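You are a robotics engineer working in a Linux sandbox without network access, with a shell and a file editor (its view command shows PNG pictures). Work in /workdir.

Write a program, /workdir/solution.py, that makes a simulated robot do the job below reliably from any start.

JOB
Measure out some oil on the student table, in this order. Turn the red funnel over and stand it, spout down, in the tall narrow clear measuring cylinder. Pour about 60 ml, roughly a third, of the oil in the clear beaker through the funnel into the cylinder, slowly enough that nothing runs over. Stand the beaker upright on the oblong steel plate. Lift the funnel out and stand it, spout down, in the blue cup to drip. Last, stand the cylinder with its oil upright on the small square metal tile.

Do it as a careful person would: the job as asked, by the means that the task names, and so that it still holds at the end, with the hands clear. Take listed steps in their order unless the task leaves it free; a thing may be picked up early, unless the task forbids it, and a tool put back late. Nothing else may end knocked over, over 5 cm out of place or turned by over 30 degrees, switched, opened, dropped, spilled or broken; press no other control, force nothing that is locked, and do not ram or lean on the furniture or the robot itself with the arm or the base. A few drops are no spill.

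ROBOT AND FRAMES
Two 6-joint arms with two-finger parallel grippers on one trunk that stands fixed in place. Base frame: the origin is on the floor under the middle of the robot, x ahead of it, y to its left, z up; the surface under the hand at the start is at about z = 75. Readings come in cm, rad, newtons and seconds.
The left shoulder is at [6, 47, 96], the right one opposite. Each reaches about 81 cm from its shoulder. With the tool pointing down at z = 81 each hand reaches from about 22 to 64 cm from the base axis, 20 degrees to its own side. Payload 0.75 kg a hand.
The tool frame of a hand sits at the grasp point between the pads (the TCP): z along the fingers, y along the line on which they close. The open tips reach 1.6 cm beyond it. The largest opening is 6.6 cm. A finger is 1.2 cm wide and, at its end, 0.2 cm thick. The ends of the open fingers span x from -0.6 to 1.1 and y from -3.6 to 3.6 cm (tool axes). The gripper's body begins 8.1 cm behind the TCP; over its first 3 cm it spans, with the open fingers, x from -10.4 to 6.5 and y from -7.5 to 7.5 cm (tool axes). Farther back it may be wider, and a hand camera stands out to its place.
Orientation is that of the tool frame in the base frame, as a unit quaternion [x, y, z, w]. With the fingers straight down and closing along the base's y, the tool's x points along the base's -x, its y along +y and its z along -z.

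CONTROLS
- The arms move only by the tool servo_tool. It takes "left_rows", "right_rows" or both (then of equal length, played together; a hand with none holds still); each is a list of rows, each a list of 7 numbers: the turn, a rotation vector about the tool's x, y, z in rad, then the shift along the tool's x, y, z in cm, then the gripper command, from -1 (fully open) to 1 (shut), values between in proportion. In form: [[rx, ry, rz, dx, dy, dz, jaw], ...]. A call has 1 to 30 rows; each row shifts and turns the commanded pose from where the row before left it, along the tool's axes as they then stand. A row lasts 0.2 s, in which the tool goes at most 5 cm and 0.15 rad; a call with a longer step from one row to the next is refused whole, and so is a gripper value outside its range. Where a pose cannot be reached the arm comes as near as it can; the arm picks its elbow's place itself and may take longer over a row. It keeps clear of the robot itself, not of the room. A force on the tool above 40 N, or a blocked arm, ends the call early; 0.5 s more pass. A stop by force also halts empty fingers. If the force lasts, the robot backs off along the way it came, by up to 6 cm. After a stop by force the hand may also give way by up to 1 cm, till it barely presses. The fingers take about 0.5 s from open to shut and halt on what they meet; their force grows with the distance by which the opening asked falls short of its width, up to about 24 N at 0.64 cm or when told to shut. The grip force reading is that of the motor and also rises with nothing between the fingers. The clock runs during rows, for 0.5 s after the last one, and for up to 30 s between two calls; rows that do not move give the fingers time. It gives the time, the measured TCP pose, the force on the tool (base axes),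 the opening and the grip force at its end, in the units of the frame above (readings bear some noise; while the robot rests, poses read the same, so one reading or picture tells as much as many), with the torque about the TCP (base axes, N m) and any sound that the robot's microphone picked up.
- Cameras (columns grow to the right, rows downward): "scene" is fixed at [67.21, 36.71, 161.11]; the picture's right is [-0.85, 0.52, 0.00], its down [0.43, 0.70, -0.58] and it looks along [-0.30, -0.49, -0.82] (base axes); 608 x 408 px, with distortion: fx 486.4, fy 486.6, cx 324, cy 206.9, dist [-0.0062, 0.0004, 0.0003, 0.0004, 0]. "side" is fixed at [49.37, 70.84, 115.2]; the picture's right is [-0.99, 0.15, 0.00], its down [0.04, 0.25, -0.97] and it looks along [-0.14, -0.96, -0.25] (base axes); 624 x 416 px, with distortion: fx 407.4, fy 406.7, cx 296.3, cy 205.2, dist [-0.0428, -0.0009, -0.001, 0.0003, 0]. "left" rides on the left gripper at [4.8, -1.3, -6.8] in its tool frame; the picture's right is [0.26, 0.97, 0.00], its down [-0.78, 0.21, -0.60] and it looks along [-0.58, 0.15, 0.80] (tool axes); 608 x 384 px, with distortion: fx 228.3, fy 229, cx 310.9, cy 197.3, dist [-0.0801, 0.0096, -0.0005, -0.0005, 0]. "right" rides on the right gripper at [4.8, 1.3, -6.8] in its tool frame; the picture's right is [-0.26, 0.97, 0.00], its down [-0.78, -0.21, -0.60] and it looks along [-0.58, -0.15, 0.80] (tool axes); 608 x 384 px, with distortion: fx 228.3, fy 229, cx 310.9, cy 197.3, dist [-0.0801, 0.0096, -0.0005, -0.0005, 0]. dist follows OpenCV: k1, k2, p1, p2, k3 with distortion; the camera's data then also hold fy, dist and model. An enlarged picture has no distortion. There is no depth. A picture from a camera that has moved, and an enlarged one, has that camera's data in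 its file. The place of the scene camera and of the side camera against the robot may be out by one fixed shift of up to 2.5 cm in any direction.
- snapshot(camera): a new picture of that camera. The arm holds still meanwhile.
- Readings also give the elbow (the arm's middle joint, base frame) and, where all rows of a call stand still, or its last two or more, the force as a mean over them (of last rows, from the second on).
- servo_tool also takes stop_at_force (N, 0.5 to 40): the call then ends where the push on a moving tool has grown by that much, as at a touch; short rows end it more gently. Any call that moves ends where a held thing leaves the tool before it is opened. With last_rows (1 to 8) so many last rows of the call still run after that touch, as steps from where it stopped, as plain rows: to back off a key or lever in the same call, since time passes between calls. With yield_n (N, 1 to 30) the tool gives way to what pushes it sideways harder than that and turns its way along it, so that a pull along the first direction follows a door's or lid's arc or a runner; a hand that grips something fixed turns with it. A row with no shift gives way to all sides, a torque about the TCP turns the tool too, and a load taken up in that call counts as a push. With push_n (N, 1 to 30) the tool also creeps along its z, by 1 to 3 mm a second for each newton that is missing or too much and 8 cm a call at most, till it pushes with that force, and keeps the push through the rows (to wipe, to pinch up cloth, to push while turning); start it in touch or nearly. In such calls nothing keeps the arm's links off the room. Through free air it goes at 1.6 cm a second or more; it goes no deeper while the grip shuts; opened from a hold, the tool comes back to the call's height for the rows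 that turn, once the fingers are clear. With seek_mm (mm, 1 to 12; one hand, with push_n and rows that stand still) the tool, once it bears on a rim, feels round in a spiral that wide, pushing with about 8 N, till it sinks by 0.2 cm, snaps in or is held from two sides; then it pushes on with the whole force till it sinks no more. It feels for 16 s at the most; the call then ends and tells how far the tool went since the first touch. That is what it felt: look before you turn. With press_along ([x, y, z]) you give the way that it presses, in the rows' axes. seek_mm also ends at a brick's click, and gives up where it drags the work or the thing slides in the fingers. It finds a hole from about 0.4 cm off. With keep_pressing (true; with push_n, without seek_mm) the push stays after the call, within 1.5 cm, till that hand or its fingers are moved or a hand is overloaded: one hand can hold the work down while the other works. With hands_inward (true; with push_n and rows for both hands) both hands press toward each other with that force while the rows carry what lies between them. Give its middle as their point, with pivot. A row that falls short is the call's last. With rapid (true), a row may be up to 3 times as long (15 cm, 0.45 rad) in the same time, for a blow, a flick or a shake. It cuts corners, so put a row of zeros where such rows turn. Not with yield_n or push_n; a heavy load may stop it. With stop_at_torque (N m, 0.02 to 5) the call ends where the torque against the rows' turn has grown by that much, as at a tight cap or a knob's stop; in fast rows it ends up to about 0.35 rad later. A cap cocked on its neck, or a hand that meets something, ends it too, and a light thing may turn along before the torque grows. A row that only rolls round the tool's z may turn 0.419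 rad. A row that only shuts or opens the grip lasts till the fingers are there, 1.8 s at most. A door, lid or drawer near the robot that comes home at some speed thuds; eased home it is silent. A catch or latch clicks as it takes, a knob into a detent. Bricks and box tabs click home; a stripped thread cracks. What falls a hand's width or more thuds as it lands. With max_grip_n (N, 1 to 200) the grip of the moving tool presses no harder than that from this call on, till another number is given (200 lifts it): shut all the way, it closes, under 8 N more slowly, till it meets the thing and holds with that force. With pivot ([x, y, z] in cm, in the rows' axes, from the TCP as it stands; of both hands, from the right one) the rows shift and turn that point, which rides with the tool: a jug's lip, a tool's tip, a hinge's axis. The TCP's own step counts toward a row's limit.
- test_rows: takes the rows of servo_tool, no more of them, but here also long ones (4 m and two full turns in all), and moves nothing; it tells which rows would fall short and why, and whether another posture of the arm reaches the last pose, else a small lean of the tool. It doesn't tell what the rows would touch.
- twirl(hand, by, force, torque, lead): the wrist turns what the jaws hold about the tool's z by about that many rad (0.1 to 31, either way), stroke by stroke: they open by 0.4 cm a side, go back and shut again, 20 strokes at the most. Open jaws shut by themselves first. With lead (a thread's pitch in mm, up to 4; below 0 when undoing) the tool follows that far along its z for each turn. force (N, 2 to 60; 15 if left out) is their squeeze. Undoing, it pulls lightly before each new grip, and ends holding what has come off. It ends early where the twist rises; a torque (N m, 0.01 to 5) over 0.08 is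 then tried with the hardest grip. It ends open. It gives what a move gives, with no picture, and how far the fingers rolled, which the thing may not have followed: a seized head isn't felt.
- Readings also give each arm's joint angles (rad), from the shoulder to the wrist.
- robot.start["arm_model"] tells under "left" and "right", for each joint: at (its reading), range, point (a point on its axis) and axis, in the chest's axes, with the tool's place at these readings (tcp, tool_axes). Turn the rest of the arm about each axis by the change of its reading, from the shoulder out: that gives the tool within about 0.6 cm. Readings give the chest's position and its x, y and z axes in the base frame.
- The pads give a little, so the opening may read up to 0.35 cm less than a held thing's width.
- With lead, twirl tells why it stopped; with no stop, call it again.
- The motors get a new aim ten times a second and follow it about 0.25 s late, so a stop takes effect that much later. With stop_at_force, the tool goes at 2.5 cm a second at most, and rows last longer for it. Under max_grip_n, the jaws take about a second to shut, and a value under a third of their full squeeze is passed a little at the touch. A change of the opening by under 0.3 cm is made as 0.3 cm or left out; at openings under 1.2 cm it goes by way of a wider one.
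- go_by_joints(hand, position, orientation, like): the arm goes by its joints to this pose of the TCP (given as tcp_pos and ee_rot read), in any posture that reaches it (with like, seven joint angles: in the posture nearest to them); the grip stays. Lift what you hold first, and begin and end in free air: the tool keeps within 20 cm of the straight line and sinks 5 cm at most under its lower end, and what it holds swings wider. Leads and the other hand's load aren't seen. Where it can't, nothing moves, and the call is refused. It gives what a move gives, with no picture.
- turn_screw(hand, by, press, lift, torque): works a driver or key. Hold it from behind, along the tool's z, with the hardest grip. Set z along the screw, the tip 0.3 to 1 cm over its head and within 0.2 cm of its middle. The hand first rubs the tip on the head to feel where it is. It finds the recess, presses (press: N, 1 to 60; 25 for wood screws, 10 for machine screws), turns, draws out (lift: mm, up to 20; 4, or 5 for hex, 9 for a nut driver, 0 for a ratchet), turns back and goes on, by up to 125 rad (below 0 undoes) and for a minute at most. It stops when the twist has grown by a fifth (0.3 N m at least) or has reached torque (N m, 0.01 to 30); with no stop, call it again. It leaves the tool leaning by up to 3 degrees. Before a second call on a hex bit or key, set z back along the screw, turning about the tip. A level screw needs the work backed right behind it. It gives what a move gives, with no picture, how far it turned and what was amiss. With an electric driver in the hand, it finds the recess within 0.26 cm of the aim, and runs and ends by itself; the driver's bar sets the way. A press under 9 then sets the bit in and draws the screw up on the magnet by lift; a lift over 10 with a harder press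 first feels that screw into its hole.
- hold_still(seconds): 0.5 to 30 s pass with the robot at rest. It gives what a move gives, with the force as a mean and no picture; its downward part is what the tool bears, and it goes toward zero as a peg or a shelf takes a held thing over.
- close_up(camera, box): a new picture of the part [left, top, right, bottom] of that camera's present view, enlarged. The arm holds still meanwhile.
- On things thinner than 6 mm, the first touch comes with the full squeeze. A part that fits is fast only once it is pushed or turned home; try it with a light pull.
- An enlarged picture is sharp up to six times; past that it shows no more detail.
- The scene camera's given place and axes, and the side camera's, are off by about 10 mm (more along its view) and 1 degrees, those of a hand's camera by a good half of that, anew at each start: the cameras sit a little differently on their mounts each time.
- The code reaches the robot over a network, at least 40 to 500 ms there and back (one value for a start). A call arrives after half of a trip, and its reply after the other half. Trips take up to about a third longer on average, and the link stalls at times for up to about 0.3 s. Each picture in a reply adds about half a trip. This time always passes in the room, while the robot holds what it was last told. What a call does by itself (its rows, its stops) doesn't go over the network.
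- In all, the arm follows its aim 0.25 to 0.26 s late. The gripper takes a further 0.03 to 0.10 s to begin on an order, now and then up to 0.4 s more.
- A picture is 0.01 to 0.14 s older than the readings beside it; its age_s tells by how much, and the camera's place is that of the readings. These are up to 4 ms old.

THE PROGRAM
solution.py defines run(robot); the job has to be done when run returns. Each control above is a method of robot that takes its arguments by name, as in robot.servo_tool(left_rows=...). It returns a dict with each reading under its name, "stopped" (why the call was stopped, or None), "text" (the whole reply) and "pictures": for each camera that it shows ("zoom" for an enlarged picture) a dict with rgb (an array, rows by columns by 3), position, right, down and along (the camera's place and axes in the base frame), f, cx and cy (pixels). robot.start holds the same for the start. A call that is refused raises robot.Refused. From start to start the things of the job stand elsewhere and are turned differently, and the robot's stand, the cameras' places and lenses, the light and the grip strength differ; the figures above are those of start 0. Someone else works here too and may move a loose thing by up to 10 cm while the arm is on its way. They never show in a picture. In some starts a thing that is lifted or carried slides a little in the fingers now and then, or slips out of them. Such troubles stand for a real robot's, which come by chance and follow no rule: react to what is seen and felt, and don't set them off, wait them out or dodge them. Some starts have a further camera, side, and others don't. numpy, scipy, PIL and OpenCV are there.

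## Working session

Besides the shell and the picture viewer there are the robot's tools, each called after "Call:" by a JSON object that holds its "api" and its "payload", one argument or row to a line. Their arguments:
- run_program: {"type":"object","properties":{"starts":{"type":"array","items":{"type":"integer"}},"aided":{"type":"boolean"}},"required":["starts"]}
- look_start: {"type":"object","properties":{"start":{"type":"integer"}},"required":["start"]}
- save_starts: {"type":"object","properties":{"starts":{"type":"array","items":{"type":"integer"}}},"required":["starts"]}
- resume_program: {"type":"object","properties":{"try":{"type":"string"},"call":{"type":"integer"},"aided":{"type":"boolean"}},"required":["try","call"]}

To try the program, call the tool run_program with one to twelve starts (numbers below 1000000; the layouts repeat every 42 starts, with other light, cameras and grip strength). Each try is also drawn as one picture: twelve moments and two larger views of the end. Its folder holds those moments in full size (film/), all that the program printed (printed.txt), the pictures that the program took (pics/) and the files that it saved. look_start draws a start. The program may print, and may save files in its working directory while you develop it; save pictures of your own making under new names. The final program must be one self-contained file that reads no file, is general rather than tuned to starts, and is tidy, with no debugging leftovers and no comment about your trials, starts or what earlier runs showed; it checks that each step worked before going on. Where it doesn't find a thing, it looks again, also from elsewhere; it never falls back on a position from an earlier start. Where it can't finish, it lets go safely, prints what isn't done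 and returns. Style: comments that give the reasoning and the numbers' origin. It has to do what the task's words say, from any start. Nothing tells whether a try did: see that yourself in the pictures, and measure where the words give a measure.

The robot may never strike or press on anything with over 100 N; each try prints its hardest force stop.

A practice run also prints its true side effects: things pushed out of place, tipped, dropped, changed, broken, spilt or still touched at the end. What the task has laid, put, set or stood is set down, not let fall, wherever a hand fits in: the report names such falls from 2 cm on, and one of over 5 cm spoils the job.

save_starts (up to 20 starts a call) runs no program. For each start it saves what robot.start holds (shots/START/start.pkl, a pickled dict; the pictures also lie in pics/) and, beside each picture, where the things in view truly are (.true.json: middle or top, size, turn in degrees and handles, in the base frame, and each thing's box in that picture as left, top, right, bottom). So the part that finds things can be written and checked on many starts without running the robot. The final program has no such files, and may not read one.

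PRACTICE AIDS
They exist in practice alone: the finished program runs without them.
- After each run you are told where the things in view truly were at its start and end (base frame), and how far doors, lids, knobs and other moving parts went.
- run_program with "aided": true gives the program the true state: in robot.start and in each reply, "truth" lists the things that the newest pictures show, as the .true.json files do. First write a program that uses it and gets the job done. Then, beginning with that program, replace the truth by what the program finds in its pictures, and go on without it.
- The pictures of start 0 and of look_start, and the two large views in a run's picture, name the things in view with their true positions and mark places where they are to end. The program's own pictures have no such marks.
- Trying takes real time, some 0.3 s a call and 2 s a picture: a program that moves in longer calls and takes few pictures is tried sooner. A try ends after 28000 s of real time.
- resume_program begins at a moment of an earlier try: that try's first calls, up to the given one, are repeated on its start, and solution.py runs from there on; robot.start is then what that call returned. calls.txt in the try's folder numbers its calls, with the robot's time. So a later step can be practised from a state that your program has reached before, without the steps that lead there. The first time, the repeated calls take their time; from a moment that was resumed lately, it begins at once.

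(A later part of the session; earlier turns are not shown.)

```bash
cd /workdir; cat src/p3_shapes.py; sed -n 1,230p src/p4_vision.py
```

```text
# ---------------------------------------------------------------------------
# The things and the robot as shapes.  Sizes were measured on enlarged pictures.
# A thing's origin is the middle of its foot (the funnel's: of its mouth), z along its axis.
# ---------------------------------------------------------------------------

TABLE = 75.0
# Round things as (height, radius) along their axis.
PROFILE = {
    "funnel": np.array([[0.0, 5.73], [0.63, 5.68], [7.25, 0.8], [12.45, 0.57]]),
    "cylinder": np.array([[0.0, 2.33], [17.0, 2.57]]),
    "beaker": np.array([[0.0, 2.95], [9.0, 3.28]]),
    "cup": np.array([[0.0, 3.25], [9.0, 3.52]]),
}
# Flat things as half length, half width and thickness.
SLAB = {"plate": (7.0, 3.5, 1.2), "tile": (3.2, 3.2, 0.9)}
THINGS = (*PROFILE, *SLAB)
GLASSES = ("cylinder", "beaker")
WALL, FLOOR = 0.15, 0.25  # thickness of the glass
# The funnel comes to rest where its cone is as wide as the vessel's inner rim: its mouth is then this high.
FUNNEL_REST = {"cylinder": 22.05, "cup": 12.85}
TAB_MIDDLE = 6.8  # the funnel's 2 x 2 cm tab lies in the plane of its mouth

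# Each kind of outline is an edge in one mix of red, green and blue, higher inside the thing.  The
# "red" and "grey" mixes are zero on the orange wood, lit or shaded, so shadows make no edges in them.
MIXES = {"red": (1.0, -1.4, 0.0), "blue": (-0.6, 0.0, 0.6), "grey": (-1.0, 0.0, 1.7), "black": (-0.15, -0.15, -0.15)}
# Glass and oil draw whatever lies behind them toward a colour, as measured across their edges.
# With it goes the weight of hue against lightness: glass mostly pales the wood, oil darkens it.
HAZES = {"glass": ((112, 110, 106), 1.5), "oil": ((108, 92, 62), 0.3)}
TINTS = (*MIXES, *HAZES)
TINT = {name: index for index, name in enumerate(TINTS)}


def radius(name, height):
    return np.interp(height, *PROFILE[name].T)


def ring(r, z, angles):
    """Points on a circle about the axis, with their tangents."""
    cos, sin = np.cos(angles), np.sin(angles)
    return np.stack([r * cos, r * sin, z + 0 * cos], -1), np.stack([-sin, cos, 0 * cos], -1)


def frustum_outline(low, high, eye, counts, tint):
    """The outline of a cut cone seen from eye, with so many points on its low rim, each flank and its high rim.

    Gives points, directions (the inside lies to their right in the picture), tints and whether
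    each point is on the outline.
    """
    (z0, r0), (z1, r1) = low, high
    toward = bearing(eye)[..., None]
    graze = ((r0 + (r1 - r0) * (eye[..., 2] - z0) / (z1 - z0)) / np.maximum(length(eye[..., :2]), 1e-6))[..., None]
    parts = []
    for side in (1, -1):
        angle = toward + side * np.arccos(np.clip(graze, -1, 1))
        a, b = ring(r0, z0, angle)[0], ring(r1, z1, angle)[0]
        points = a + ((np.arange(counts[1]) + 0.5) / max(counts[1], 1))[:, None] * (b - a)
        parts.append((points, -side * unit(b - a) + 0 * points, (np.abs(graze) < 1) & (points[..., 0] < np.inf)))
    for z, r, count, outward in ((z0, r0, counts[0], -1), (z1, r1, counts[2], 1)):
        angles = 2 * np.pi * (np.arange(count) + 0.5) / max(count, 1)
        points, tangents = ring(r, z, toward + angles)
        end_seen = (eye[..., 2:] - z) * outward > 0
        parts.append((points, tangents * np.where(end_seen, -outward, outward)[..., None],
                      (np.cos(angles) > graze) != end_seen))
    points, directions, shown = (np.concatenate(p, eye.ndim - 1) for p in zip(*parts))
    return points, directions, np.full(shown.shape, TINT[tint]), shown


def polyline_outline(corners, counts, eye, tint):
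    """Outline points along straight edges, for the same use as frustum_outline."""
    points, directions = [], []
    for a, b, count in zip(corners[:-1], corners[1:], counts):
        points.append(a + ((np.arange(count) + 1) / (count + 1))[:, None] * (b - a))
        directions.append(np.tile(unit(b - a), (count, 1)))
    points, directions = np.vstack(points), np.vstack(directions)
    shape = eye.shape[:-1] + points.shape
    return (np.broadcast_to(points, shape), np.broadcast_to(directions, shape),
            np.full(shape[:-1], TINT[tint]), np.ones(shape[:-1], bool))


def finger_outline(opening, eye):
    """The edges of both V-shaped fingers that their own camera sees, in the tool frame."""
    parts = []
    for side in (1, -1):
        y = opening / 2
        corners = np.array([[-1.88, y + 0.44, -2.9], [-0.29, y, 1.6], [0.66, y, 1.6],
                            [0.67, y + 0.25, 1.6], [1.40, y + 1.71, -1.9]]) * [1, side, 1]
        parts.append(polyline_outline(corners[::side], [16, 4, 0, 16][::side], eye, "black"))
    return parts


def outline(name, eye, fill=0.0, density=1.0):
    """The outline of a thing seen from eye (in the thing's frame); fill is the height of its oil."""
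    def counts(*numbers):
        return [int(np.ceil(n * density)) for n in numbers]

    if name == "fingers":
        parts = finger_outline(fill, eye)
    elif name in SLAB:
        a, b, top = SLAB[name]
        # The edges are rounded, so the top face seems to end a little below the top.
        corners = np.array([[a, b, 0], [a, -b, 0], [-a, -b, 0], [-a, b, 0], [a, b, 0]]) + (top - 0.13) * UP
        parts = [polyline_outline(corners, counts(10, 16 if a > b else 10) * 2, eye, "grey")]
    elif name == "funnel":
        mouth, band, neck, tip = PROFILE[name]
        parts = [frustum_outline(mouth, band, eye, counts(44, 0, 44), "red"),
                 frustum_outline(band, neck, eye, counts(0, 12, 0), "red"),
                 frustum_outline(neck, tip, eye, counts(0, 8, 6), "red")]
    elif name == "cup":
        parts = [frustum_outline(*PROFILE[name], eye, counts(28, 12, 28), "blue")]
    else:
        # Low down it is the inside of a glass that shows most clearly.
        bottom, level = ((z, radius(name, z) - WALL) for z in (FLOOR, fill))
        rim = PROFILE[name][-1]
        parts = [frustum_outline(bottom, rim, eye, counts(24, 20, 24), "glass")] if fill < 1 else [
            frustum_outline(bottom, level, eye, counts(28, 2 * fill, 20), "oil"),
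            frustum_outline((fill, radius(name, fill)), rim, eye, counts(0, rim[0] - fill, 20), "glass")]
    return tuple(np.concatenate(p, eye.ndim - 1) for p in zip(*parts))


def gripper_spheres(opening):
    """Spheres (x, y, z, radius) that cover a hand, in its tool frame; the first ten are the fingers."""
    y = opening / 2
    finger = np.array([[0.15, y + 0.15, 1.2, 0.55], [0.1, y + 0.55, 0.0, 0.95], [-0.1, y + 1.1, -2.0, 1.5],
                       [-0.25, y + 1.7, -4.5, 2.2], [0.0, y + 2.0, -7.0, 2.5]])
    rail = [[0.0, y, -10.0, 2.5] for y in (-5.5, -1.8, 1.8, 5.5)]
    rest = [[4.6, -1.3, -8.5, 2.1], [4.6, 1.3, -8.5, 2.1], [-8.0, 0.0, -11.5, 3.3], [-4.0, 0.0, -11.5, 3.3],
            [0.0, 0.0, -13.5, 3.7], [0.0, 0.0, -17.0, 3.7]]
    return np.vstack([finger, finger * [1, -1, 1, 1], rail, rest])


def moved_spheres(T, spheres):
    centres = apply(T, spheres[:, :3])
    return np.concatenate([centres, np.broadcast_to(spheres[:, 3:], centres.shape[:-1] + (1,))], -1)


def arm_spheres(hand, q, opening):
    """Spheres that cover the hand, the forearm and the upper arm, in the base frame."""
    elbow, wrist, tool = links(hand, q)
    forearm = np.array([[0, 0, -z, 3.8] for z in np.linspace(0, FOREARM, 7)])
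    upper = np.array([[0, 0, -z, 5.0] for z in np.linspace(6, UPPER_ARM, 4)])
    return np.concatenate([moved_spheres(tool, gripper_spheres(opening)), moved_spheres(wrist, forearm),
                           moved_spheres(elbow, upper)], -2)


def distance_to(name, points):
    """About how far points (in the thing's frame) lie outside it, as if it were solid."""
    if name in SLAB:
        a, b, top = SLAB[name]
        out = np.abs(points - top / 2 * UP) - [a, b, top / 2]
        return length(np.maximum(out, 0)) + np.minimum(out.max(-1), 0)
    z, profile = points[..., 2], PROFILE[name]
    side = length(points[..., :2]) - radius(name, z)
    if name == "funnel":
        side = side * 0.81  # the cosine of the cone's 36 degrees
    end = np.maximum(-z, z - profile[-1, 0])
    return np.hypot(np.maximum(side, 0), np.maximum(end, 0)) + np.minimum(np.maximum(side, end), 0)


def behind_fingers(eye, points, opening):
    """Whether a hand's own fingers, two wedges that widen backward, hide points from its camera (tool frame)."""
    rays = points - eye
    steps = np.minimum(np.linspace(3, 13, 41), length(rays)[..., None])
    x, y, z = np.moveaxis(eye + unit(rays)[..., None, :] * steps[..., None], -1, 0)
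    back, out = 1.6 - z, np.abs(y) - opening / 2
    return ((back > -0.15) & (x > -0.45 - 0.354 * back) & (x < 0.85 + 0.22 * back)
            & (out > -0.12 + 0.097 * back) & (out < 0.45 + 0.5 * back)).any(-1)


def behind_spheres(points, eyes, spheres):
    """Whether spheres hide each of the points from each of the eyes."""
    rays, centres = eyes[..., None, :] - points, spheres[:, :3] - points[:, None]
    along = np.einsum("...pi,psi->...ps", unit(rays), centres)
    nearest = np.clip(along, 0, length(rays)[..., None])
    return (np.sum(centres ** 2, -1) - 2 * along * nearest + nearest ** 2 < spheres[:, 3] ** 2).any(-1)


def gap_between(a, b):
    """The least distance between the spheres b and each set of spheres in the stack a."""
    squares = np.sum(a[..., :3] ** 2, -1)[..., None] + np.sum(b[:, :3] ** 2, -1) - 2 * a[..., :3] @ b[:, :3].T
    return (np.sqrt(np.maximum(squares, 0)) - a[..., 3:] - b[:, 3]).min((-1, -2))


LEVELS = np.arange(FLOOR, 9.0, 0.02)


def volumes(name):
    """The millilitres in an upright vessel at each of LEVELS."""
    return 0.02 * np.cumsum(np.pi * (radius(name, LEVELS) - WALL) ** 2)


def beaker_holds(tilt):
    """The millilitres that stay in the beaker at this tilt: each slice keeps a segment of its circle."""
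    r = radius("beaker", LEVELS) - WALL
    cut = np.arccos(np.clip((r[-1] - (9.0 - LEVELS) / np.tan(np.maximum(tilt, 1e-3))[..., None]) / r, -1, 1))
    return 0.02 * np.sum(r ** 2 * (cut - np.sin(cut) * np.cos(cut)), -1)


# ---------------------------------------------------------------------------
# Seeing: outlines are fitted to edges in the hand cameras' pictures
# ---------------------------------------------------------------------------

def camera_pose(picture):
    u, _, v = np.linalg.svd(np.column_stack([picture["right"], picture["down"], picture["along"]]))
    T = at(picture["position"])
    T[:3, :3] = u @ v
    return T


def sample(image, pixels):
    """Values of a picture at pixel positions (any shape, two numbers each), interpolated."""
    flat = pixels.reshape(-1, pixels.shape[-2], 2).astype(np.float32)
    values = cv2.remap(image, flat[..., 0], flat[..., 1], cv2.INTER_LINEAR, borderMode=cv2.BORDER_CONSTANT)
    return values.reshape(pixels.shape[:-1] + image.shape[2:])


def shades(rgb, weight):
    """Colours as their lightness and, with this weight, two hues that a shadow leaves alone."""
    light = rgb.mean(-1, keepdims=True)
    return np.concatenate([light, rgb @ np.float32([[1, 0.5], [0, -1], [-1, 0.5]]) * (130 * weight / (light + 20))], -1)


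def rung(value, ratio):
    """The nearest power of ratio, so that filtered pictures can be used again."""
    return ratio ** round(np.log(value) / np.log(ratio))


class View:
    """A picture from a hand's camera, with the readings that belong to it."""

    # Change of tint per pixel, as a share of the local brightness, that counts as a clear edge;
    # the grain of the wood and of the cameras stays under a third of it.
    CLEAR_EDGE = 0.045

    def __init__(self, hand, picture, q, openings, mount):
        self.hand, self.q, self.openings = hand, q, openings
        # The arm may have crept a little since its joints were read; the picture's own pose tells.
        self.creep = invert(forward(hand, q[hand])) @ camera_pose(picture) @ invert(mount)
        self.focal = np.array([picture["f"], picture.get("fy", picture["f"])])
        self.centre = np.array([picture["cx"], picture["cy"]])
        self.distortion = picture.get("dist", np.zeros(5))
        self.rgb = np.asarray(picture["rgb"], np.float32)
        self.brightness = cv2.GaussianBlur(self.rgb.mean(2), (0, 0), 4) + 30
        black = cv2.GaussianBlur(self.rgb.max(2), (0, 0), 1) < 42
        self.clear = 1 - cv2.dilate(black.astype(np.float32), np.ones((3, 3)))

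    def project(self, points):
        """Pixels of points given in the camera's frame."""
        xy = points[..., :2] / np.maximum(points[..., 2:], 0.1)
        x, y = xy[..., 0], xy[..., 1]
        r2 = np.minimum(x * x + y * y, 4.0)
        k1, k2, p1, p2, k3 = self.distortion
        gain = 1 + r2 * (k1 + r2 * (k2 + r2 * k3))
        return np.stack([x * gain + 2 * p1 * x * y + p2 * (r2 + 2 * x * x),
                         y * gain + 2 * p2 * x * y + p1 * (r2 + 2 * y * y)], -1) * self.focal + self.centre

    def inside(self, pixels):
        return np.all((pixels > 3) & (pixels < np.array(self.rgb.shape[1::-1]) - 4), -1)

    def trace(self, T, points, directions):
        """Pixels and inward normals of an outline whose thing has the pose T in the camera's frame."""
        pixels = self.project(apply(T, points))
        along = unit(self.project(apply(T, points + 0.01 * directions)) - pixels)
        return pixels, np.stack([-along[..., 1], along[..., 0]], -1)

    def gradient(self, tint, scale):
        """Slope of a tint over the picture, for edges that many pixels wide, in units of a clear edge."""
        name, rgb = TINTS[tint], cv2.GaussianBlur(self.rgb, (0, 0), 0.9 * scale)
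        if name in MIXES:
            value, clear = rgb @ np.float32(MIXES[name]), self.CLEAR_EDGE * self.brightness
        else:
            # Glass halves the distance to its colour, so an edge is judged by that distance.
            colour, weight = HAZES[name]
            distance = length(shades(rgb, weight) - shades(np.float32(colour), weight))
            value, clear = -distance, 2 * self.CLEAR_EDGE * (distance + 40)
        return np.dstack([cv2.Sobel(value, -1, *way) * (scale / 8 / clear) for way in ((1, 0), (0, 1))])

    @functools.lru_cache(maxsize=20)
    def edge_field(self, tint, blur):
        """Edge directions, weak and strong edges counted alike, spread over blur pixels."""
        slope = self.gradient(tint, 1.0)
        # Each edge is scaled by its own peak, so a strong one gets no wider than a weak one.
        field = slope / np.maximum(cv2.dilate(length(slope), np.ones((7, 7))), 1)[..., None]
        if tint != TINT["black"]:
            field = field * self.clear[..., None]
        return cv2.GaussianBlur(field, (0, 0), blur) * np.float32(np.hypot(1, blur / 1.4))

    def support(self, pixels, normals, tints, blur):
        """For each outline point, about 1 where an edge of its tint runs the right way through it."""
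        total = np.zeros(pixels.shape[:-1], np.float32)
        tints = tints.reshape(-1, tints.shape[-1])[0]
        for tint in np.unique(tints):
            of = tints == tint
            field = self.edge_field(tint, rung(blur, 1.5))
            total[..., of] = np.sum(sample(field, pixels[..., of, :]) * normals[..., of, :], -1)
        return total

    def nearest_edges(self, pixels, normals, tints, reach, scale):
        """Offsets along the normals to the best edge within reach, and whether there is one, in units of scale pixels."""
        steps, normals = np.arange(-reach - 1, reach + 1.01, 0.5), scale * normals
        lines = pixels[:, None] + steps[:, None] * normals[:, None]
        aside = np.stack([normals[:, 1], -normals[:, 0]], -1)[:, None]
        slope = np.zeros(lines.shape)
        for tint in np.unique(tints):
            of = tints == tint
            gradient = self.gradient(tint, rung(scale, 1.4))
            slope[of] = np.mean([sample(gradient, (lines + k * aside)[of]) for k in (-1.5, 0, 1.5)], 0)
        across = np.sum(slope * normals[:, None], -1) / scale
        before, here, after = across[:, :-2], across[:, 1:-1], across[:, 2:]
        # An edge is a peak of the slope that runs within 35 degrees of the outline.
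        peak = (here >= before) & (here > after) & (here > 0.35) & (here > 0.82 * length(slope[:, 1:-1]))
        merit = peak * np.sqrt(np.abs(here)) * np.exp(-0.5 * (steps[1:-1] / reach) ** 2)
        best = np.arange(len(pixels)), merit.argmax(1)
        bend = np.minimum(before[best] - 2 * here[best] + after[best], -1e-9)
        return steps[1:-1][best[1]] + np.clip(0.25 * (before[best] - after[best]) / bend, -0.5, 0.5), peak[best]


class Fit:
    """The pose of one thing in one picture, from a guess T (camera frame) with the covariance spread."""

    def __init__(self, view, name, fill, T, spread, in_sight):
        self.view, self.name, self.fill, self.guess, self.in_sight = view, name, fill, T, in_sight
        self.change, self.spread = np.zeros(6), spread
        self.seen = self.matched = 0
        self.share = 0.0  # of the outline, the part in sight
        if self.place():
            self.search(spread)
            self.refine(spread)

    @property
    def quality(self):
        """Of the outline in sight, the part that lies on edges."""
        return self.matched / (self.seen + 4)

    @property
    def good(self):
        """On the thing the quality is about 0.8; on bare wood or another thing it stays under 0.5."""
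        return self.share > 0.25 and self.quality > 0.5

    def place(self):
        """Lays the outline at the present estimate; False if too little of it is in sight."""
        T = self.guess @ to_pose(self.change)
        points, directions, tints, shown = outline(self.name, invert(T)[:3, 3], self.fill)
        pixels, normals = self.view.trace(T, points, directions)
        seen, shown = self.in_sight(T, points, shown)
        seen &= self.view.inside(pixels)
        self.seen, self.share = int(seen.sum()), seen.sum() / max(shown.sum(), 1)
        points, self.pixels, self.normals, self.tints = points[seen], pixels[seen], normals[seen], tints[seen]
        if self.seen < 12:
            return False
        nudged = self.guess @ to_pose(self.change + 1e-4 * np.eye(6))
        self.motion = np.moveaxis(self.view.project(apply(nudged, points)) - self.pixels, 0, -1) / 1e-4
        self.across = np.einsum("ni,nij->nj", self.normals, self.motion)
        # The shapes are true to about 0.7 mm; seen from near that is more than a pixel.
        self.tolerance = max(1.0, 0.07 * self.view.focal[0] / np.median(apply(T, points)[:, 2]))
        if self.name in GLASSES:  # their edges are soft and double
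            self.tolerance *= 1.4
        return True

    def search(self, prior):
        """Tries poses all over the guess's spread on blurred edges, narrowing down round by round."""
        draws = np.random.default_rng(0).standard_normal((1500, 6))
        draws[0] = 0
        spread, stiffness = prior, np.linalg.inv(prior)
        for _ in range(4):
            scatter = np.sqrt(np.mean(np.sum(self.across @ spread * self.across, 1)))
            if scatter < self.tolerance:
                return
            blur = max(1.0, scatter / 6)
            steps = 1.3 * draws @ np.linalg.cholesky(spread).T
            pixels = self.pixels + np.einsum("nij,kj->kni", self.motion, steps)
            changes = self.change + steps
            score = self.view.support(pixels, self.normals, self.tints, blur).clip(-0.3, 1).mean(1)
            self.change = changes[np.argmax(score - 0.008 * np.sum(changes @ stiffness * changes, 1))]
            spread = np.linalg.inv(np.linalg.inv(spread) + self.across.T @ self.across / (self.seen * blur ** 2))
            if not self.place():
                return

    def refine(self, prior):
        """Draws the outline onto the nearest edges by robust least squares."""
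        stiffness = np.linalg.inv(prior)
        for reach in (4.0, 3.0, 2.0, 2.0):
            if not self.place():
                self.matched = 0
                return
            offsets, found = self.view.nearest_edges(self.pixels, self.normals, self.tints, reach, self.tolerance)
            offsets = offsets * self.tolerance
            step = np.zeros(6)
            for _ in range(3):
                misses = (offsets - self.across @ step) / self.tolerance
                # Neighbouring points share their errors, so six of them count as one of half a tolerance.
                weights = found / (1 + (3 * misses / reach) ** 2) / (6 * (0.5 * self.tolerance) ** 2)
                self.spread = np.linalg.inv(stiffness + self.across.T * weights @ self.across)
                step = self.spread @ (self.across.T @ (weights * offsets) - stiffness @ self.change)
            self.change = self.change + step
        self.hits = found & (np.abs(offsets - self.across @ step) < 1.3 * self.tolerance)
        self.matched = int(self.hits.sum())


# A doubt about a thing's pose is a matrix whose rows are the ways it may be off, as in to_pose.
# These are for 1 cm of doubt about its place: if it stands upright on a level top, and if it is free.
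STANDING = np.diag([1.0, 1.0, 0.03, 0.003, 0.003, 0.15])
LOOSE = np.diag([1.0, 1.0, 1.0, 0.16, 0.16, 0.01])
SURE = np.zeros((6, 6))


class World:
    """What is known of the arms' errors and of where the things are, as one Kalman filter.

    The hands truly lie up to 6 degrees from where they are read.  Steady offsets of the joints and
    of the arm's foot explain that to about 2 mm; the rest ("slack") changes with the posture.  Every
    outline that is fitted improves these together with the camera mounts and the things' poses.
    """

    SLACK = np.array([0.002, 0.003, 0.003, 0.005, 0.005, 0.005])
    DOUBT = {"joints": [0.012, 0.012, 0.015, 0.045, 0.045, 0.045], "slack": SLACK, "foot": [0.5, 0.5, 0.4],
             "mount": [0.4, 0.4, 0.7, 0.008, 0.008, 0.008]}

    TAB_ANGLES = np.radians(np.arange(0, 360, 7.5))

    def __init__(self, mounts):
        self.mounts = mounts
        self.index, doubts = {}, []
        for key, doubt in [((hand, part), doubt) for hand in HANDS for part, doubt in self.DOUBT.items()] \
                + [(name, np.ones(6)) for name in THINGS]:
```

```bash
cd /workdir; sed -n 231,455p src/p4_vision.py
```

```text
            self.index[key] = np.arange(len(doubts), len(doubts) + len(doubt))
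            doubts.extend(doubt)
        self.x, self.P = np.zeros(len(doubts)), np.diag(np.square(doubts))
        self.q = {}        # the joint readings that the slack belongs to
        self.anchor = {}   # each thing's pose in the base frame or its holder's, which x then changes
        self.holder = {}
        self.lost = set(THINGS)  # things that have to be looked for
        self.fill = {"beaker": 6.0, "cylinder": 0.0}  # the height of the oil
        self.tab_votes = np.zeros(len(self.TAB_ANGLES))

    # -- poses for a state x (or a stack of states) --

    def offsets(self, hand, x=None):
        x = self.x if x is None else x
        return x[..., self.index[hand, "joints"]] + x[..., self.index[hand, "slack"]]

    def foot(self, hand):
        return self.x[self.index[hand, "foot"]]

    def tool(self, hand, x=None, view=None):
        x = self.x if x is None else x
        q = (self.q if view is None else view.q)[hand]
        T = at(x[..., self.index[hand, "foot"]]) @ forward(hand, q + self.offsets(hand, x))
        return T @ view.creep if view is not None and view.hand == hand else T

    def camera(self, view, x=None):
        x = self.x if x is None else x
        return self.tool(view.hand, x, view) @ self.mounts[view.hand] @ to_pose(x[..., self.index[view.hand, "mount"]])

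    def pose(self, name, x=None, view=None):
        x = self.x if x is None else x
        if name == "fingers":
            return self.tool(view.hand, x, view)
        T = self.anchor[name] @ to_pose(x[..., self.index[name]])
        return self.tool(self.holder[name], x, view) @ T if name in self.holder else T

    def place(self, name):
        return self.pose(name)[:3, 3]

    def in_hand(self, name):
        return self.anchor[name] @ to_pose(self.x[self.index[name]])

    def sliding(self, name):
        """The doubt about a held thing for a slide of 1 cm: it moves along the pads and turns about the line between them."""
        T = self.in_hand(name)
        return to_six(invert(T) @ to_pose(1e-4 * np.diag([1.0, 0.1, 1.0, 0.03, 0.16, 0.03])) @ T) / 1e-4

    def linearise(self, pose_of):
        """A pose that depends on the state, and how it changes with it (in its own frame)."""
        T = pose_of(self.x)
        return T, to_six(invert(T) @ pose_of(self.x + 1e-5 * np.eye(len(self.x)))).T / 1e-5

    # -- changes --

    def arm_at(self, hand, q):
        """Takes new readings; the farther the arm has gone, the less of its slack is still known."""
        keep = np.exp(-np.abs(q - self.q.get(hand, q)).max() / 0.5)
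        i = self.index[hand, "slack"]
        self.x[i] *= keep
        self.P[i] *= keep
        self.P[:, i] *= keep
        self.P[i, i] += (1 - keep ** 2) * self.SLACK ** 2
        self.q[hand] = q

    def put(self, name, T, doubt):
        """Starts a thing afresh at the pose T."""
        i = self.index[name]
        self.anchor[name], self.x[i], self.P[i], self.P[:, i] = T, 0, 0, 0
        self.holder.pop(name, None)
        self.loosen(name, doubt)

    def loosen(self, name, doubt):
        self.P[np.ix_(self.index[name], self.index[name])] += doubt.T @ doubt

    def hand_over(self, name, hand):
        """From now on the thing moves with that hand, or with none."""
        def pose_of(x):
            return self.pose(name, x) if hand is None else invert(self.tool(hand, x)) @ self.pose(name, x)
        i, F = self.index[name], np.eye(len(self.x))
        self.anchor[name], F[i] = self.linearise(pose_of)
        self.x[i], self.P = 0, F @ self.P @ F.T
        self.holder.pop(name, None)
        if hand is not None:
            self.holder[name] = hand

    # -- pictures --

    def sight_test(self, view, name, own_gap=-0.1):
        """A function that tells which outline points of the thing nothing hides in this view."""
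        camera, other = self.camera(view), OTHER[view.hand]
        to_tool = invert(self.tool(view.hand, view=view)) @ camera
        arm = arm_spheres(other, view.q[other] + self.offsets(other), view.openings[other])
        arm = moved_spheres(invert(camera) @ at(self.foot(other)), arm + [0, 0, 0, 0.2])
        solids = [(n, invert(self.pose(n, view=view)) @ camera) for n in PROFILE
                  if n in self.anchor and n not in (name, "cylinder")]

        def in_sight(T, points, shown):
            if name == "fingers":
                return shown.copy(), shown
            points = apply(T, points)
            far, rays = length(points)[:, None], unit(points)

            def along(distances, frame):
                return apply(frame, rays[:, None] * distances[..., None])

            if name == "funnel":  # where red lies before or behind red there is no edge
                shown = shown & (distance_to(name, along(far + np.linspace(-12, 12, 49), invert(T))).min(1) > own_gap)
            seen = shown & ~behind_spheres(points, np.zeros(3), arm)
            for solid, frame in solids:
                middle = rays @ apply(invert(frame), 5 * UP[None])[0]
                distances = np.minimum(middle[:, None] + np.linspace(-8, 8, 25), far)
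                seen &= distance_to(solid, along(distances, frame)).min(1) > 0.1
            return seen & ~behind_fingers(to_tool[:3, 3], apply(to_tool, points), view.openings[view.hand]), shown
        return in_sight

    def fit(self, view, name, doubt=SURE):
        """Fits the thing in this view, allowing for that much more doubt about its pose than the filter has."""
        T, H = self.linearise(lambda x: invert(self.camera(view, x)) @ self.pose(name, x, view))
        spread = H @ self.P @ H.T + doubt.T @ doubt + 1e-8 * np.eye(6)
        fill = view.openings[view.hand] if name == "fingers" else self.fill.get(name, 0.0)
        fit = Fit(view, name, fill, T, spread, self.sight_test(view, name))
        fit.H, fit.prior, fit.doubt = H, spread, doubt
        return fit

    def accept(self, fit):
        if fit.doubt is not SURE:
            self.loosen(fit.name, fit.doubt)
        # The fit's spread is the prior's narrowed by the picture, and its change answers to both.
        told = np.linalg.inv(fit.spread) - np.linalg.inv(fit.prior)
        gain = self.P @ fit.H.T @ np.linalg.inv(np.eye(6) + told @ fit.H @ self.P @ fit.H.T)
        self.x = self.x + gain @ np.linalg.solve(fit.spread, fit.change)
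        self.P = self.P - gain @ told @ fit.H @ self.P
        self.P = (self.P + self.P.T) / 2

    def support(self, views, name, poses, blur, density):
        """For each of many poses of a thing, the mean support for its outline over the views that show it."""
        total, weights = 0.0, 0.0
        for view in views:
            T = invert(self.camera(view)) @ poses
            points, directions, tints, shown = outline(name, invert(T)[:, :3, 3], self.fill.get(name, 0.0), density)
            pixels, normals = view.trace(T, points, directions)
            weight = shown * sample(view.clear, pixels) / shown.sum(1, keepdims=True)
            total += np.sum(view.support(pixels, normals, tints, blur).clip(-0.3, 1) * weight, 1)
            weights += weight.sum(1)
        return total / (weights + 0.2 + 0.1 * len(views))

    def candidates(self, views, name, fallen=False):
        """The likeliest resting poses of a thing, with their support, best first; fallen: the funnel on its side."""
        places = shift(*np.mgrid[20:82:1.0, -42:46:1.0].reshape(2, -1), TABLE)  # all that the arms can reach
        free = np.ones(len(places), bool)
        for other in set(self.anchor) - set(self.holder) - {name}:
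            distance = distance_to(other, apply(invert(self.pose(other)), places[:, :3, 3]))
            if (other in SLAB) == (name in SLAB):
                free &= distance > 2
            elif other in SLAB:
                places[distance < 0.1, 2, 3] += SLAB[other][2]
        # On its side the funnel rests on its rim and its tip, with its axis 22.5 degrees off level.
        rest = shift(z=5.29) @ turn(Y, np.radians(112.5)) if fallen else np.eye(4)
        yaws = np.arange(0, 360, 15) if fallen else {"plate": np.arange(0, 180, 12), "tile": np.arange(0, 90, 15)}.get(name, [0])
        places, turns = places[free], turn(Z, np.radians(yaws))
        support = np.array([in_parts(lambda poses: self.support(views, name, poses, 2.2, 0.35), places @ T @ rest, 1000)
                            for T in turns])
        poses, support = places @ turns[support.argmax(0)], support.max(0)
        steps = np.arange(-0.75, 0.8, 0.25)
        nudges = np.array([shift(dx, dy) @ turn(Z, yaw) @ rest for dx in steps for dy in steps
                           for yaw in (steps / 6 if len(yaws) > 1 else [0.0])])
        found = []
        for _ in range(4):
            best = poses[support.argmax()]
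            support[length(poses[:, :3, 3] - best[:3, 3]) < 3] = -1
            fine = self.support(views, name, best @ nudges, 1.0, 1.0)
            found.append((fine.max(), best @ nudges[fine.argmax()]))
        return sorted(found, key=lambda candidate: -candidate[0])

    def gauge_beaker(self, views, spread):
        """Finds how high the oil stands in the beaker, within spread of the height assumed so far."""
        fills, qualities = self.fill["beaker"] + np.linspace(-spread, spread, 13), []
        for self.fill["beaker"] in fills:
            qualities.append(np.mean([self.fit(view, "beaker").quality for view in views]))
        # A range of heights fits about equally well; its middle is taken.
        self.fill["beaker"] = np.average(fills, weights=np.exp(40 * np.array(qualities)))

    def vote_on_tab(self, view):
        """Notes where around the funnel's mouth there is red beyond the rim, and where there is none."""
        T = invert(self.camera(view)) @ self.pose("funnel", view=view)
        if abs(unit(invert(T)[:3, 3])[2]) < 0.3:  # seen edge on, the tab is too thin to show
            return
        points = ring(TAB_MIDDLE + 0.2, 0.1, self.TAB_ANGLES)[0]
        pixels = view.project(apply(T, points))
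        seen = self.sight_test(view, "funnel", 0.4)(T, points, view.inside(pixels))[0]
        colours = sample(view.rgb, pixels[None])[0]
        self.tab_votes += seen * np.where(colours[:, 0] > 1.9 * colours[:, 1] + 8, 1, -1)

    def tab_places(self):
        """The angles about the funnel's axis at which its tab may be."""
        best = self.tab_votes.max()
        return self.TAB_ANGLES[self.tab_votes >= (0.5 * best if best > 0 else best)]


def oil_level(world, before, view, known):
    """The height of the oil in the cylinder, from what has changed since the picture before, when it was known.

    Seen from above, a level splits the cylinder's picture into the oil's side, the oil's top and
    unchanged glass; the best split is the level.
    """
    eye = (invert(world.pose("cylinder")) @ world.camera(view))[:3, 3]
    heights, angles = np.arange(FLOOR, 14.0, 0.05)[:, None], bearing(eye) + np.linspace(-1.1, 1.1, 31)
    front = ring(radius("cylinder", heights) - WALL, heights, angles)[0]
    rays = front - eye
    # A ray that enters the round wall leaves it again after a chord, at this height.
    back = heights - 2 * rays[..., 2] * np.sum(front[..., :2] * rays[..., :2], -1) / np.sum(rays[..., :2] ** 2, -1)
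    seen, colours = (back > known) | (known <= FLOOR), []
    for picture in (before, view):  # each has its own exposure and, as the arm creeps, its own pose
        pixels = picture.project(apply(invert(world.camera(picture)) @ world.pose("cylinder"), front))
        logs = np.log(cv2.GaussianBlur(picture.rgb + 20, (0, 0), 2))
        colours.append(sample(logs, pixels) - np.median(logs[::4, ::4], (0, 1)))
        seen &= picture.inside(pixels)
    # Grain and moving shadows change a colour's logarithm by under 0.1, oil by 0.35 and more.
    change = np.minimum(length(colours[1] - colours[0]), 0.35) - 0.1

    def score(level):
        parts = seen & (heights < level), seen & (heights >= level) & (back < level)
        return sum(max(change[part].sum(), 0) ** 2 / (part.sum() + 30) for part in parts)
    level = max(LEVELS[LEVELS >= known], key=score, default=known)
    return level if score(level) > 2 else known
```

```bash
cd /workdir; cat src/p5_plan.py
```

```text
# ---------------------------------------------------------------------------
# Planning.  Joint angles here are the true ones: readings plus the offsets found.
# ---------------------------------------------------------------------------

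HEADINGS = turn(Z, np.radians(np.arange(0, 360, 12)))
# The arms stand on a platform whose front edge and top are at about this x and z.
PLATFORM = (18.0, 83.5)
# Under this bend the wrist is near its singular posture, where small tool moves swing it round.
LEAST_BEND = 0.28
# How much a joint's travel counts in the length of a way.
JOINT_WEIGHT = np.array([1.0, 1.0, 0.8, 0.4, 0.5, 0.25])


class Grips:
    """The ways to hold a round thing from one side: tool poses in its frame, and how much each is disliked.

    opening is that of the fingers as they come, widths what they may read once shut, and level the
    last part of their way in, which is level instead of along the fingers.
    """

    def __init__(self, poses, penalties, opening, widths, level=0.0):
        self.poses, self.penalties = np.array(poses), np.array(penalties)
        self.opening, self.widths, self.level = opening, widths, level

    def backed(self, T, distance):
        """The tool pose that far out of the grip T."""
        level = min(distance, self.level)
        return at(-level * unit(T[..., :3, 2] * [1, 1, 0])) @ T @ shift(z=level - distance)


def side_grips(heights, dips, best_dip, short=0.0, **sizes):
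    """Grips from the side with the fingers sloping down."""
    pairs = list(itertools.product(heights, dips))
    return Grips([shift(z=height) @ aim(0.0, dip) @ shift(z=-short) for height, dip in pairs],
                 [2 * abs(dip - best_dip) for _, dip in pairs], **sizes)


def rim_grips(slants, **sizes):
    """Grips that pinch the funnel's wall just inside the rim, one finger in and one out."""
    # Pinched there, the wall lies 30.5 degrees off the axis.  A slant in its plane gives more reach.
    wall = shift(5.47, 0, 0.6) @ turn(Y, -np.radians(30.5)) @ turn(Z, np.pi / 2)
    pairs = list(itertools.product(slants, (0, np.pi)))
    return Grips([wall @ turn(Y, slant) @ shift(z=0.4) @ turn(Z, flip) for slant, flip in pairs],
                 [4 * slant ** 2 for slant, _ in pairs], **sizes)


BY_SPOUT = side_grips([10.0], [0.25, 0.4, 0.55, 0.7, 0.85], 0.45, 0.5, opening=4.0, widths=(0.7, 2.4))
BY_RIM = rim_grips([-0.95, -0.7, -0.35, 0.0, 0.35, 0.7, 0.95], opening=2.6, widths=(0.1, 1.2))
# The beaker's top is as wide as the open hand and would wedge in it, so it is held near its foot.
BY_FOOT = side_grips([2.7], [0.5, 0.6, 0.7, 0.8], 0.5, opening=FULL_OPENING, widths=(5.6, 6.55), level=3.0)
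BY_WAIST = side_grips([9.0, 12.0], [0.15, 0.3, 0.45, 0.6, 0.75], 0.4, opening=FULL_OPENING, widths=(4.0, 5.5))


def surface_spheres(name):
    """Points (as spheres of no size) over the outside of a round thing, about 2 cm apart."""
    top = PROFILE[name][-1, 0]
    rings = [ring(radius(name, z), z, np.linspace(0, 2 * np.pi, 4 + int(2 * radius(name, z)), endpoint=False))[0]
             for z in np.linspace(0, top, 2 + int(top / 3))]
    return np.pad(np.vstack(rings), ((0, 0), (0, 1)))


def raised(T, height):
    return shift(z=height) @ T


def travel(a, b):
    return length((a - b) * JOINT_WEIGHT)


class Planner:
    """Judges postures of one arm among the things as they are now known, and finds ways between them."""

    def __init__(self, world, hand, readings, openings, rng):
        self.world, self.hand, self.rng = world, hand, rng
        self.foot = world.foot(hand)
        self.opening = openings[hand]
        self.start = readings + world.offsets(hand)
        self.things = {name: world.pose(name) for name in world.anchor if world.holder.get(name) != hand}
        self.load = None
        for name, holder in world.holder.items():
            if holder == hand:
                self.load = name, world.in_hand(name)
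        other = OTHER[hand]
        self.other_arm = arm_spheres(other, world.q[other] + world.offsets(other), openings[other])
        self.other_arm[:, :3] += world.foot(other)

    def joints(self, T, bend):
        return inverse(self.hand, at(-self.foot) @ T, bend)

    def tool(self, q):
        return at(self.foot) @ forward(self.hand, q)

    def spheres(self, q, opening):
        spheres = arm_spheres(self.hand, q, opening)
        spheres[..., :3] += self.foot
        return spheres

    def gap_to_things(self, spheres, names):
        gap = np.full(spheres.shape[:-2], 99.0)
        for name in names:
            points = apply(invert(self.things[name]), spheres[..., :3])
            distance = distance_to(name, points)
            if name == "funnel":
                tabs = ring(TAB_MIDDLE, 0.0, self.world.tab_places()[::2])[0]
                distance = np.minimum(distance, length(points[..., None, :] - tabs).min(-1) - 0.8)
            if name in self.world.lost and name in PROFILE:
                # It may have been moved by 10 cm any way, so all that room is shunned, up to the tallest thing.
                aside = length(spheres[..., :2] - self.things[name][:2, 3])
                distance = np.maximum(aside - 14, spheres[..., 2] - TABLE - 19)
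            gap = np.minimum(gap, (distance - spheres[..., 3]).min(-1))
        return gap

    def gap(self, q, opening=None, load=None, target=None, support=(), arms=True):
        """The least distance from arm and load to anything else, for a stack of postures.

        The fingers may touch the target, and the load may touch its supports.
        """
        spheres = self.spheres(q, self.opening if opening is None else opening)
        others = [name for name in self.things if name != target and (load is None or name != load[0])]
        gap = self.gap_to_things(spheres, others)
        if target in self.things:
            gap = np.minimum(gap, self.gap_to_things(spheres[..., 10:, :], [target]) + 1.0)
        if load is not None:
            carried = moved_spheres(self.tool(q) @ load[1], surface_spheres(load[0]))
            gap = np.minimum(gap, self.gap_to_things(carried, [name for name in others if name not in support]))
            if not support:
                gap = np.minimum(gap, carried[..., 2].min(-1) - TABLE)
            spheres = np.concatenate([carried + [0, 0, 1.5 * bool(support), 0], spheres], -2)
        moving = spheres[..., :-4, :]  # the upper arm is always over the platform
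        x, z, r = moving[..., 0], moving[..., 2], moving[..., 3]
        platform = np.hypot(np.maximum(x - PLATFORM[0], 0), np.maximum(z - PLATFORM[1], 0))
        gap = np.minimum(gap, (np.minimum(z - TABLE, platform) - r).min(-1))
        if arms:
            gap = np.minimum(gap, gap_between(spheres, self.other_arm) - 1.0)
        return gap

    def rate(self, poses, **options):
        """Rates short runs of tool poses (..., steps, 4, 4) for both wrist bends; the options are those of gap.

        Gives merits (2, ...), minus infinity for what cannot be done, and joint angles (2, ..., steps, 6).
        """
        q = np.array([self.joints(poses, bend) for bend in (1, -1)])
        room = np.minimum(joint_room(q), np.nan_to_num(np.abs(q[..., 4])) - LEAST_BEND).min(-1)
        smooth = np.nan_to_num(np.abs(np.diff(q, axis=-2))).max((-1, -2)) < 1.2
        good = (room > 0) & smooth
        merit = np.full(room.shape, -np.inf)
        if good.any():
            gap = in_parts(lambda runs: self.gap(runs, arms=False, **options).min(-1), q[good])
            # Room to spare counts up to 4 cm and 0.25 rad; a rolled-over forearm is less stiff and sure.
            merit[good] = (np.where(gap > 0.4, 3 * np.log(np.clip(gap, 0.4, 4) / 4), -np.inf)
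                           + 8 * np.minimum(room[good] - 0.25, 0) - 0.3 * np.abs(q[good][..., 3]).max(-1)
                           - 30 * np.maximum(EASY_ELBOW - q[good][..., 2].min(-1), 0) ** 2)
        return merit, q

    def line(self, T):
        """Joint angles that take the tool straight to T."""
        begin = self.tool(self.start)
        step = to_six(invert(begin) @ T)
        count = 2 + int(max(length(step[:3]) / 0.7, length(step[3:]) / 0.04))
        return self.along(begin @ to_pose(np.linspace(0, 1, count)[1:, None] * step))

    def along(self, poses):
        path = self.joints(poses, np.sign(self.start[4]))
        # Corrections may use up a little of the room that the plan left.
        if joint_room(path).min() < -0.05 or np.abs(np.diff(np.vstack([self.start, path]), axis=0)).max() > 0.5:
            raise Trouble(f"the {self.hand} arm cannot go straight there")
        return path

    def vias(self, ends, count=700):
        """Postures to go by between two others: behind and above each end, and at random around and above both."""
        tools, rng = self.tool(ends), self.rng
        exits = np.array([raised(T @ shift(z=-back), up) for T in tools for back in (0, 4, 9) for up in (0.1, 4, 9, 16, 24)])
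        share = np.clip(rng.uniform(-0.2, 1.2, count), 0, 1)
        end = share.round().astype(int)
        swing = wrap(np.diff(bearing(tools[:, :3, 1])))
        poses = turn(Z, (share - end) * swing + rng.normal(0, 0.3, count)) @ tools[end]
        places = tools[0, :3, 3] + share[:, None] * (tools[1, :3, 3] - tools[0, :3, 3]) + rng.uniform(0, 24, (count, 1)) * UP
        poses[:, :3, 3] = places + rng.normal(0, 1, (count, 3)) * rng.uniform(0, 10, (count, 1))
        blends = ends[0] + share[:, None] * (ends[1] - ends[0]) + rng.normal(0, 0.25, (count, 6)) - [0, 0.3, 0, 0, 0, 0]
        vias = np.vstack([self.joints(exits, np.repeat(np.sign(ends[:, 4]), len(exits) // 2)),
                          rng.permutation(np.vstack([self.joints(poses, 1), self.joints(poses, -1), blends]))])
        return vias[(joint_room(vias) > 0) & (vias[:, 2] > min(EASY_ELBOW, *ends[:, 2]) - 0.1)]

    def way(self, goal, hints=np.zeros((0, 6)), arms=True):
        """A free way to the posture goal, straight in the joints between via postures; hints are such postures."""
        ends = np.array([self.start, goal])
        places, end_gaps = self.tool(ends)[:, :3, 3], self.gap(ends, load=self.load, arms=arms)

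        def leaning(q):
            return np.arccos((self.tool(q) @ self.load[1])[..., 2, 2].clip(-1, 1))

        def upright(q):
            if self.load is None or self.load[0] not in GLASSES:
                return np.ones(q.shape[:-1], bool)
            return leaning(q) < leaning(ends).max() + 0.15  # that leaves the oil 2 cm under the beaker's rim

        def free(q):
            # 3 cm from everything, except close to the two ends, which may be nearer than that.
            away = length(self.tool(q)[:, None, :3, 3] - places)
            needed = np.minimum((end_gaps - 0.3 + 0.15 * away).min(1), 3.0)
            return upright(q) & (self.gap(q, load=self.load, arms=arms) > needed)

        def clear_between(a, b):
            return free(np.linspace(a, b, 3 + int(travel(a, b) / 0.025))).all()

        if clear_between(*ends):
            return self.past_singularity(ends)
        vias = np.vstack([hints, self.vias(ends)])
        nodes = np.vstack([ends, vias[in_parts(free, vias)][:220]])
        # Long legs cost more than their length, since they are the ones that turn out blocked.
        costs = (travel(nodes[:, None], nodes) + 0.1) ** 1.3
        costs[~in_parts(upright, (nodes[:, None] + nodes) / 2)] = np.inf
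        checked = set()
        for _ in range(1500):
            distances, before = dijkstra(costs, indices=1, return_predecessors=True)
            if np.isinf(distances[0]):
                break
            chain = [0]
            while chain[-1] != 1:
                chain.append(before[chain[-1]])
            for a, b in zip(chain, chain[1:]):
                if (a, b) not in checked and not clear_between(nodes[a], nodes[b]):
                    costs[a, b] = costs[b, a] = np.inf
                    break
                checked.add((a, b))
            else:
                return self.past_singularity(nodes[chain])
        raise Trouble(f"no free way for the {self.hand} arm")

    @staticmethod
    def past_singularity(corners):
        """Fills in a way; where the wrist is straight the forearm's roll waits, so the robot cannot mistake it."""
        path = np.vstack([np.linspace(a, b, 60)[1:] for a, b in zip(corners, corners[1:])])
        steps = np.diff(np.vstack([corners[0], path]), axis=0)
        owed = 0.0
        for q, step in zip(path[:-1], steps):
            paid = -step[3] if abs(q[4]) < 0.12 else np.clip(owed, -0.03, 0.03)
            owed -= paid
            q[3] -= owed
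            q[5] += owed  # the hand's own roll stands in for it meanwhile
        return np.clip(path, JOINT_LOW - 0.08, JOINT_HIGH + 0.08)

    def lookouts(self, points, busy, dips):
        """Postures from which this hand's camera sees the points past the other arm, and their merits.

        busy holds spheres for the other arm's coming postures; dips bounds how steeply to look down.
        """
        mount = self.world.mounts[self.hand]
        # The part of the picture that the fingers leave free lies 12 to 24 degrees off the tool's axis.
        heading, dip, distance, off = np.array(list(itertools.product(
            np.radians(np.arange(0, 360, 15)), np.linspace(*dips, 3), (26, 34, 44, 56), (0.21, 0.42)))).T
        eyes = points.mean(0) - distance[:, None] * aim(heading, dip)[:, :3, 2]
        poses = at(eyes) @ aim(heading, dip + off) @ at(-mount[:3, 3])
        q = np.vstack([self.joints(poses, 1), self.joints(poses, -1)])
        q = q[(joint_room(q) > 0) & (q[:, 2] > EASY_ELBOW) & (np.abs(q[:, 3]) < 2.0) & (np.abs(q[:, 4]) > 0.15)]
        solids = [name for name in PROFILE if name in self.things
                  and distance_to(name, apply(invert(self.things[name]), points)).min() > 0.1]

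        def merits(q):
            tools, spheres = self.tool(q), self.spheres(q, FULL_OPENING)
            eyes, local = (tools @ mount)[:, :3, 3], apply(invert(tools), points)
            image = apply(invert(mount), local)
            # The picture spans slopes of about 1.3 to each side and 0.85 up and down.
            seen = np.all(np.abs(image[..., :2]) < [1.1, 0.72] * image[..., 2:], -1)
            seen &= ~behind_fingers(mount[:3, 3], local, FULL_OPENING - 0.6) & ~behind_spheres(points, eyes, busy)
            sight = points[:, None] + unit(eyes[:, None] - points)[:, :, None] * np.arange(2.0, 26.0, 1.5)[:, None]
            for name in solids:
                seen &= distance_to(name, apply(invert(self.things[name]), sight)).min(2) > 0.3
            apart, lowest = gap_between(spheres, busy), (spheres[..., 2] - spheres[..., 3])[:, :-4].min(1)
            merit = (14 * seen.mean(1) - 0.06 * length(eyes - points.mean(0)) - 0.5 * travel(q, self.start)
                     + 0.3 * np.minimum(apart, 14) + 0.3 * np.minimum(lowest, 96))  # over even the tallest thing
            # The hand also keeps away from the trunk.
            return np.where((apart > 5) & (self.gap(q, FULL_OPENING) > 4) & (tools[:, 0, 3] > PLATFORM[0]), merit, -np.inf)
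        return q, in_parts(merits, q)
```

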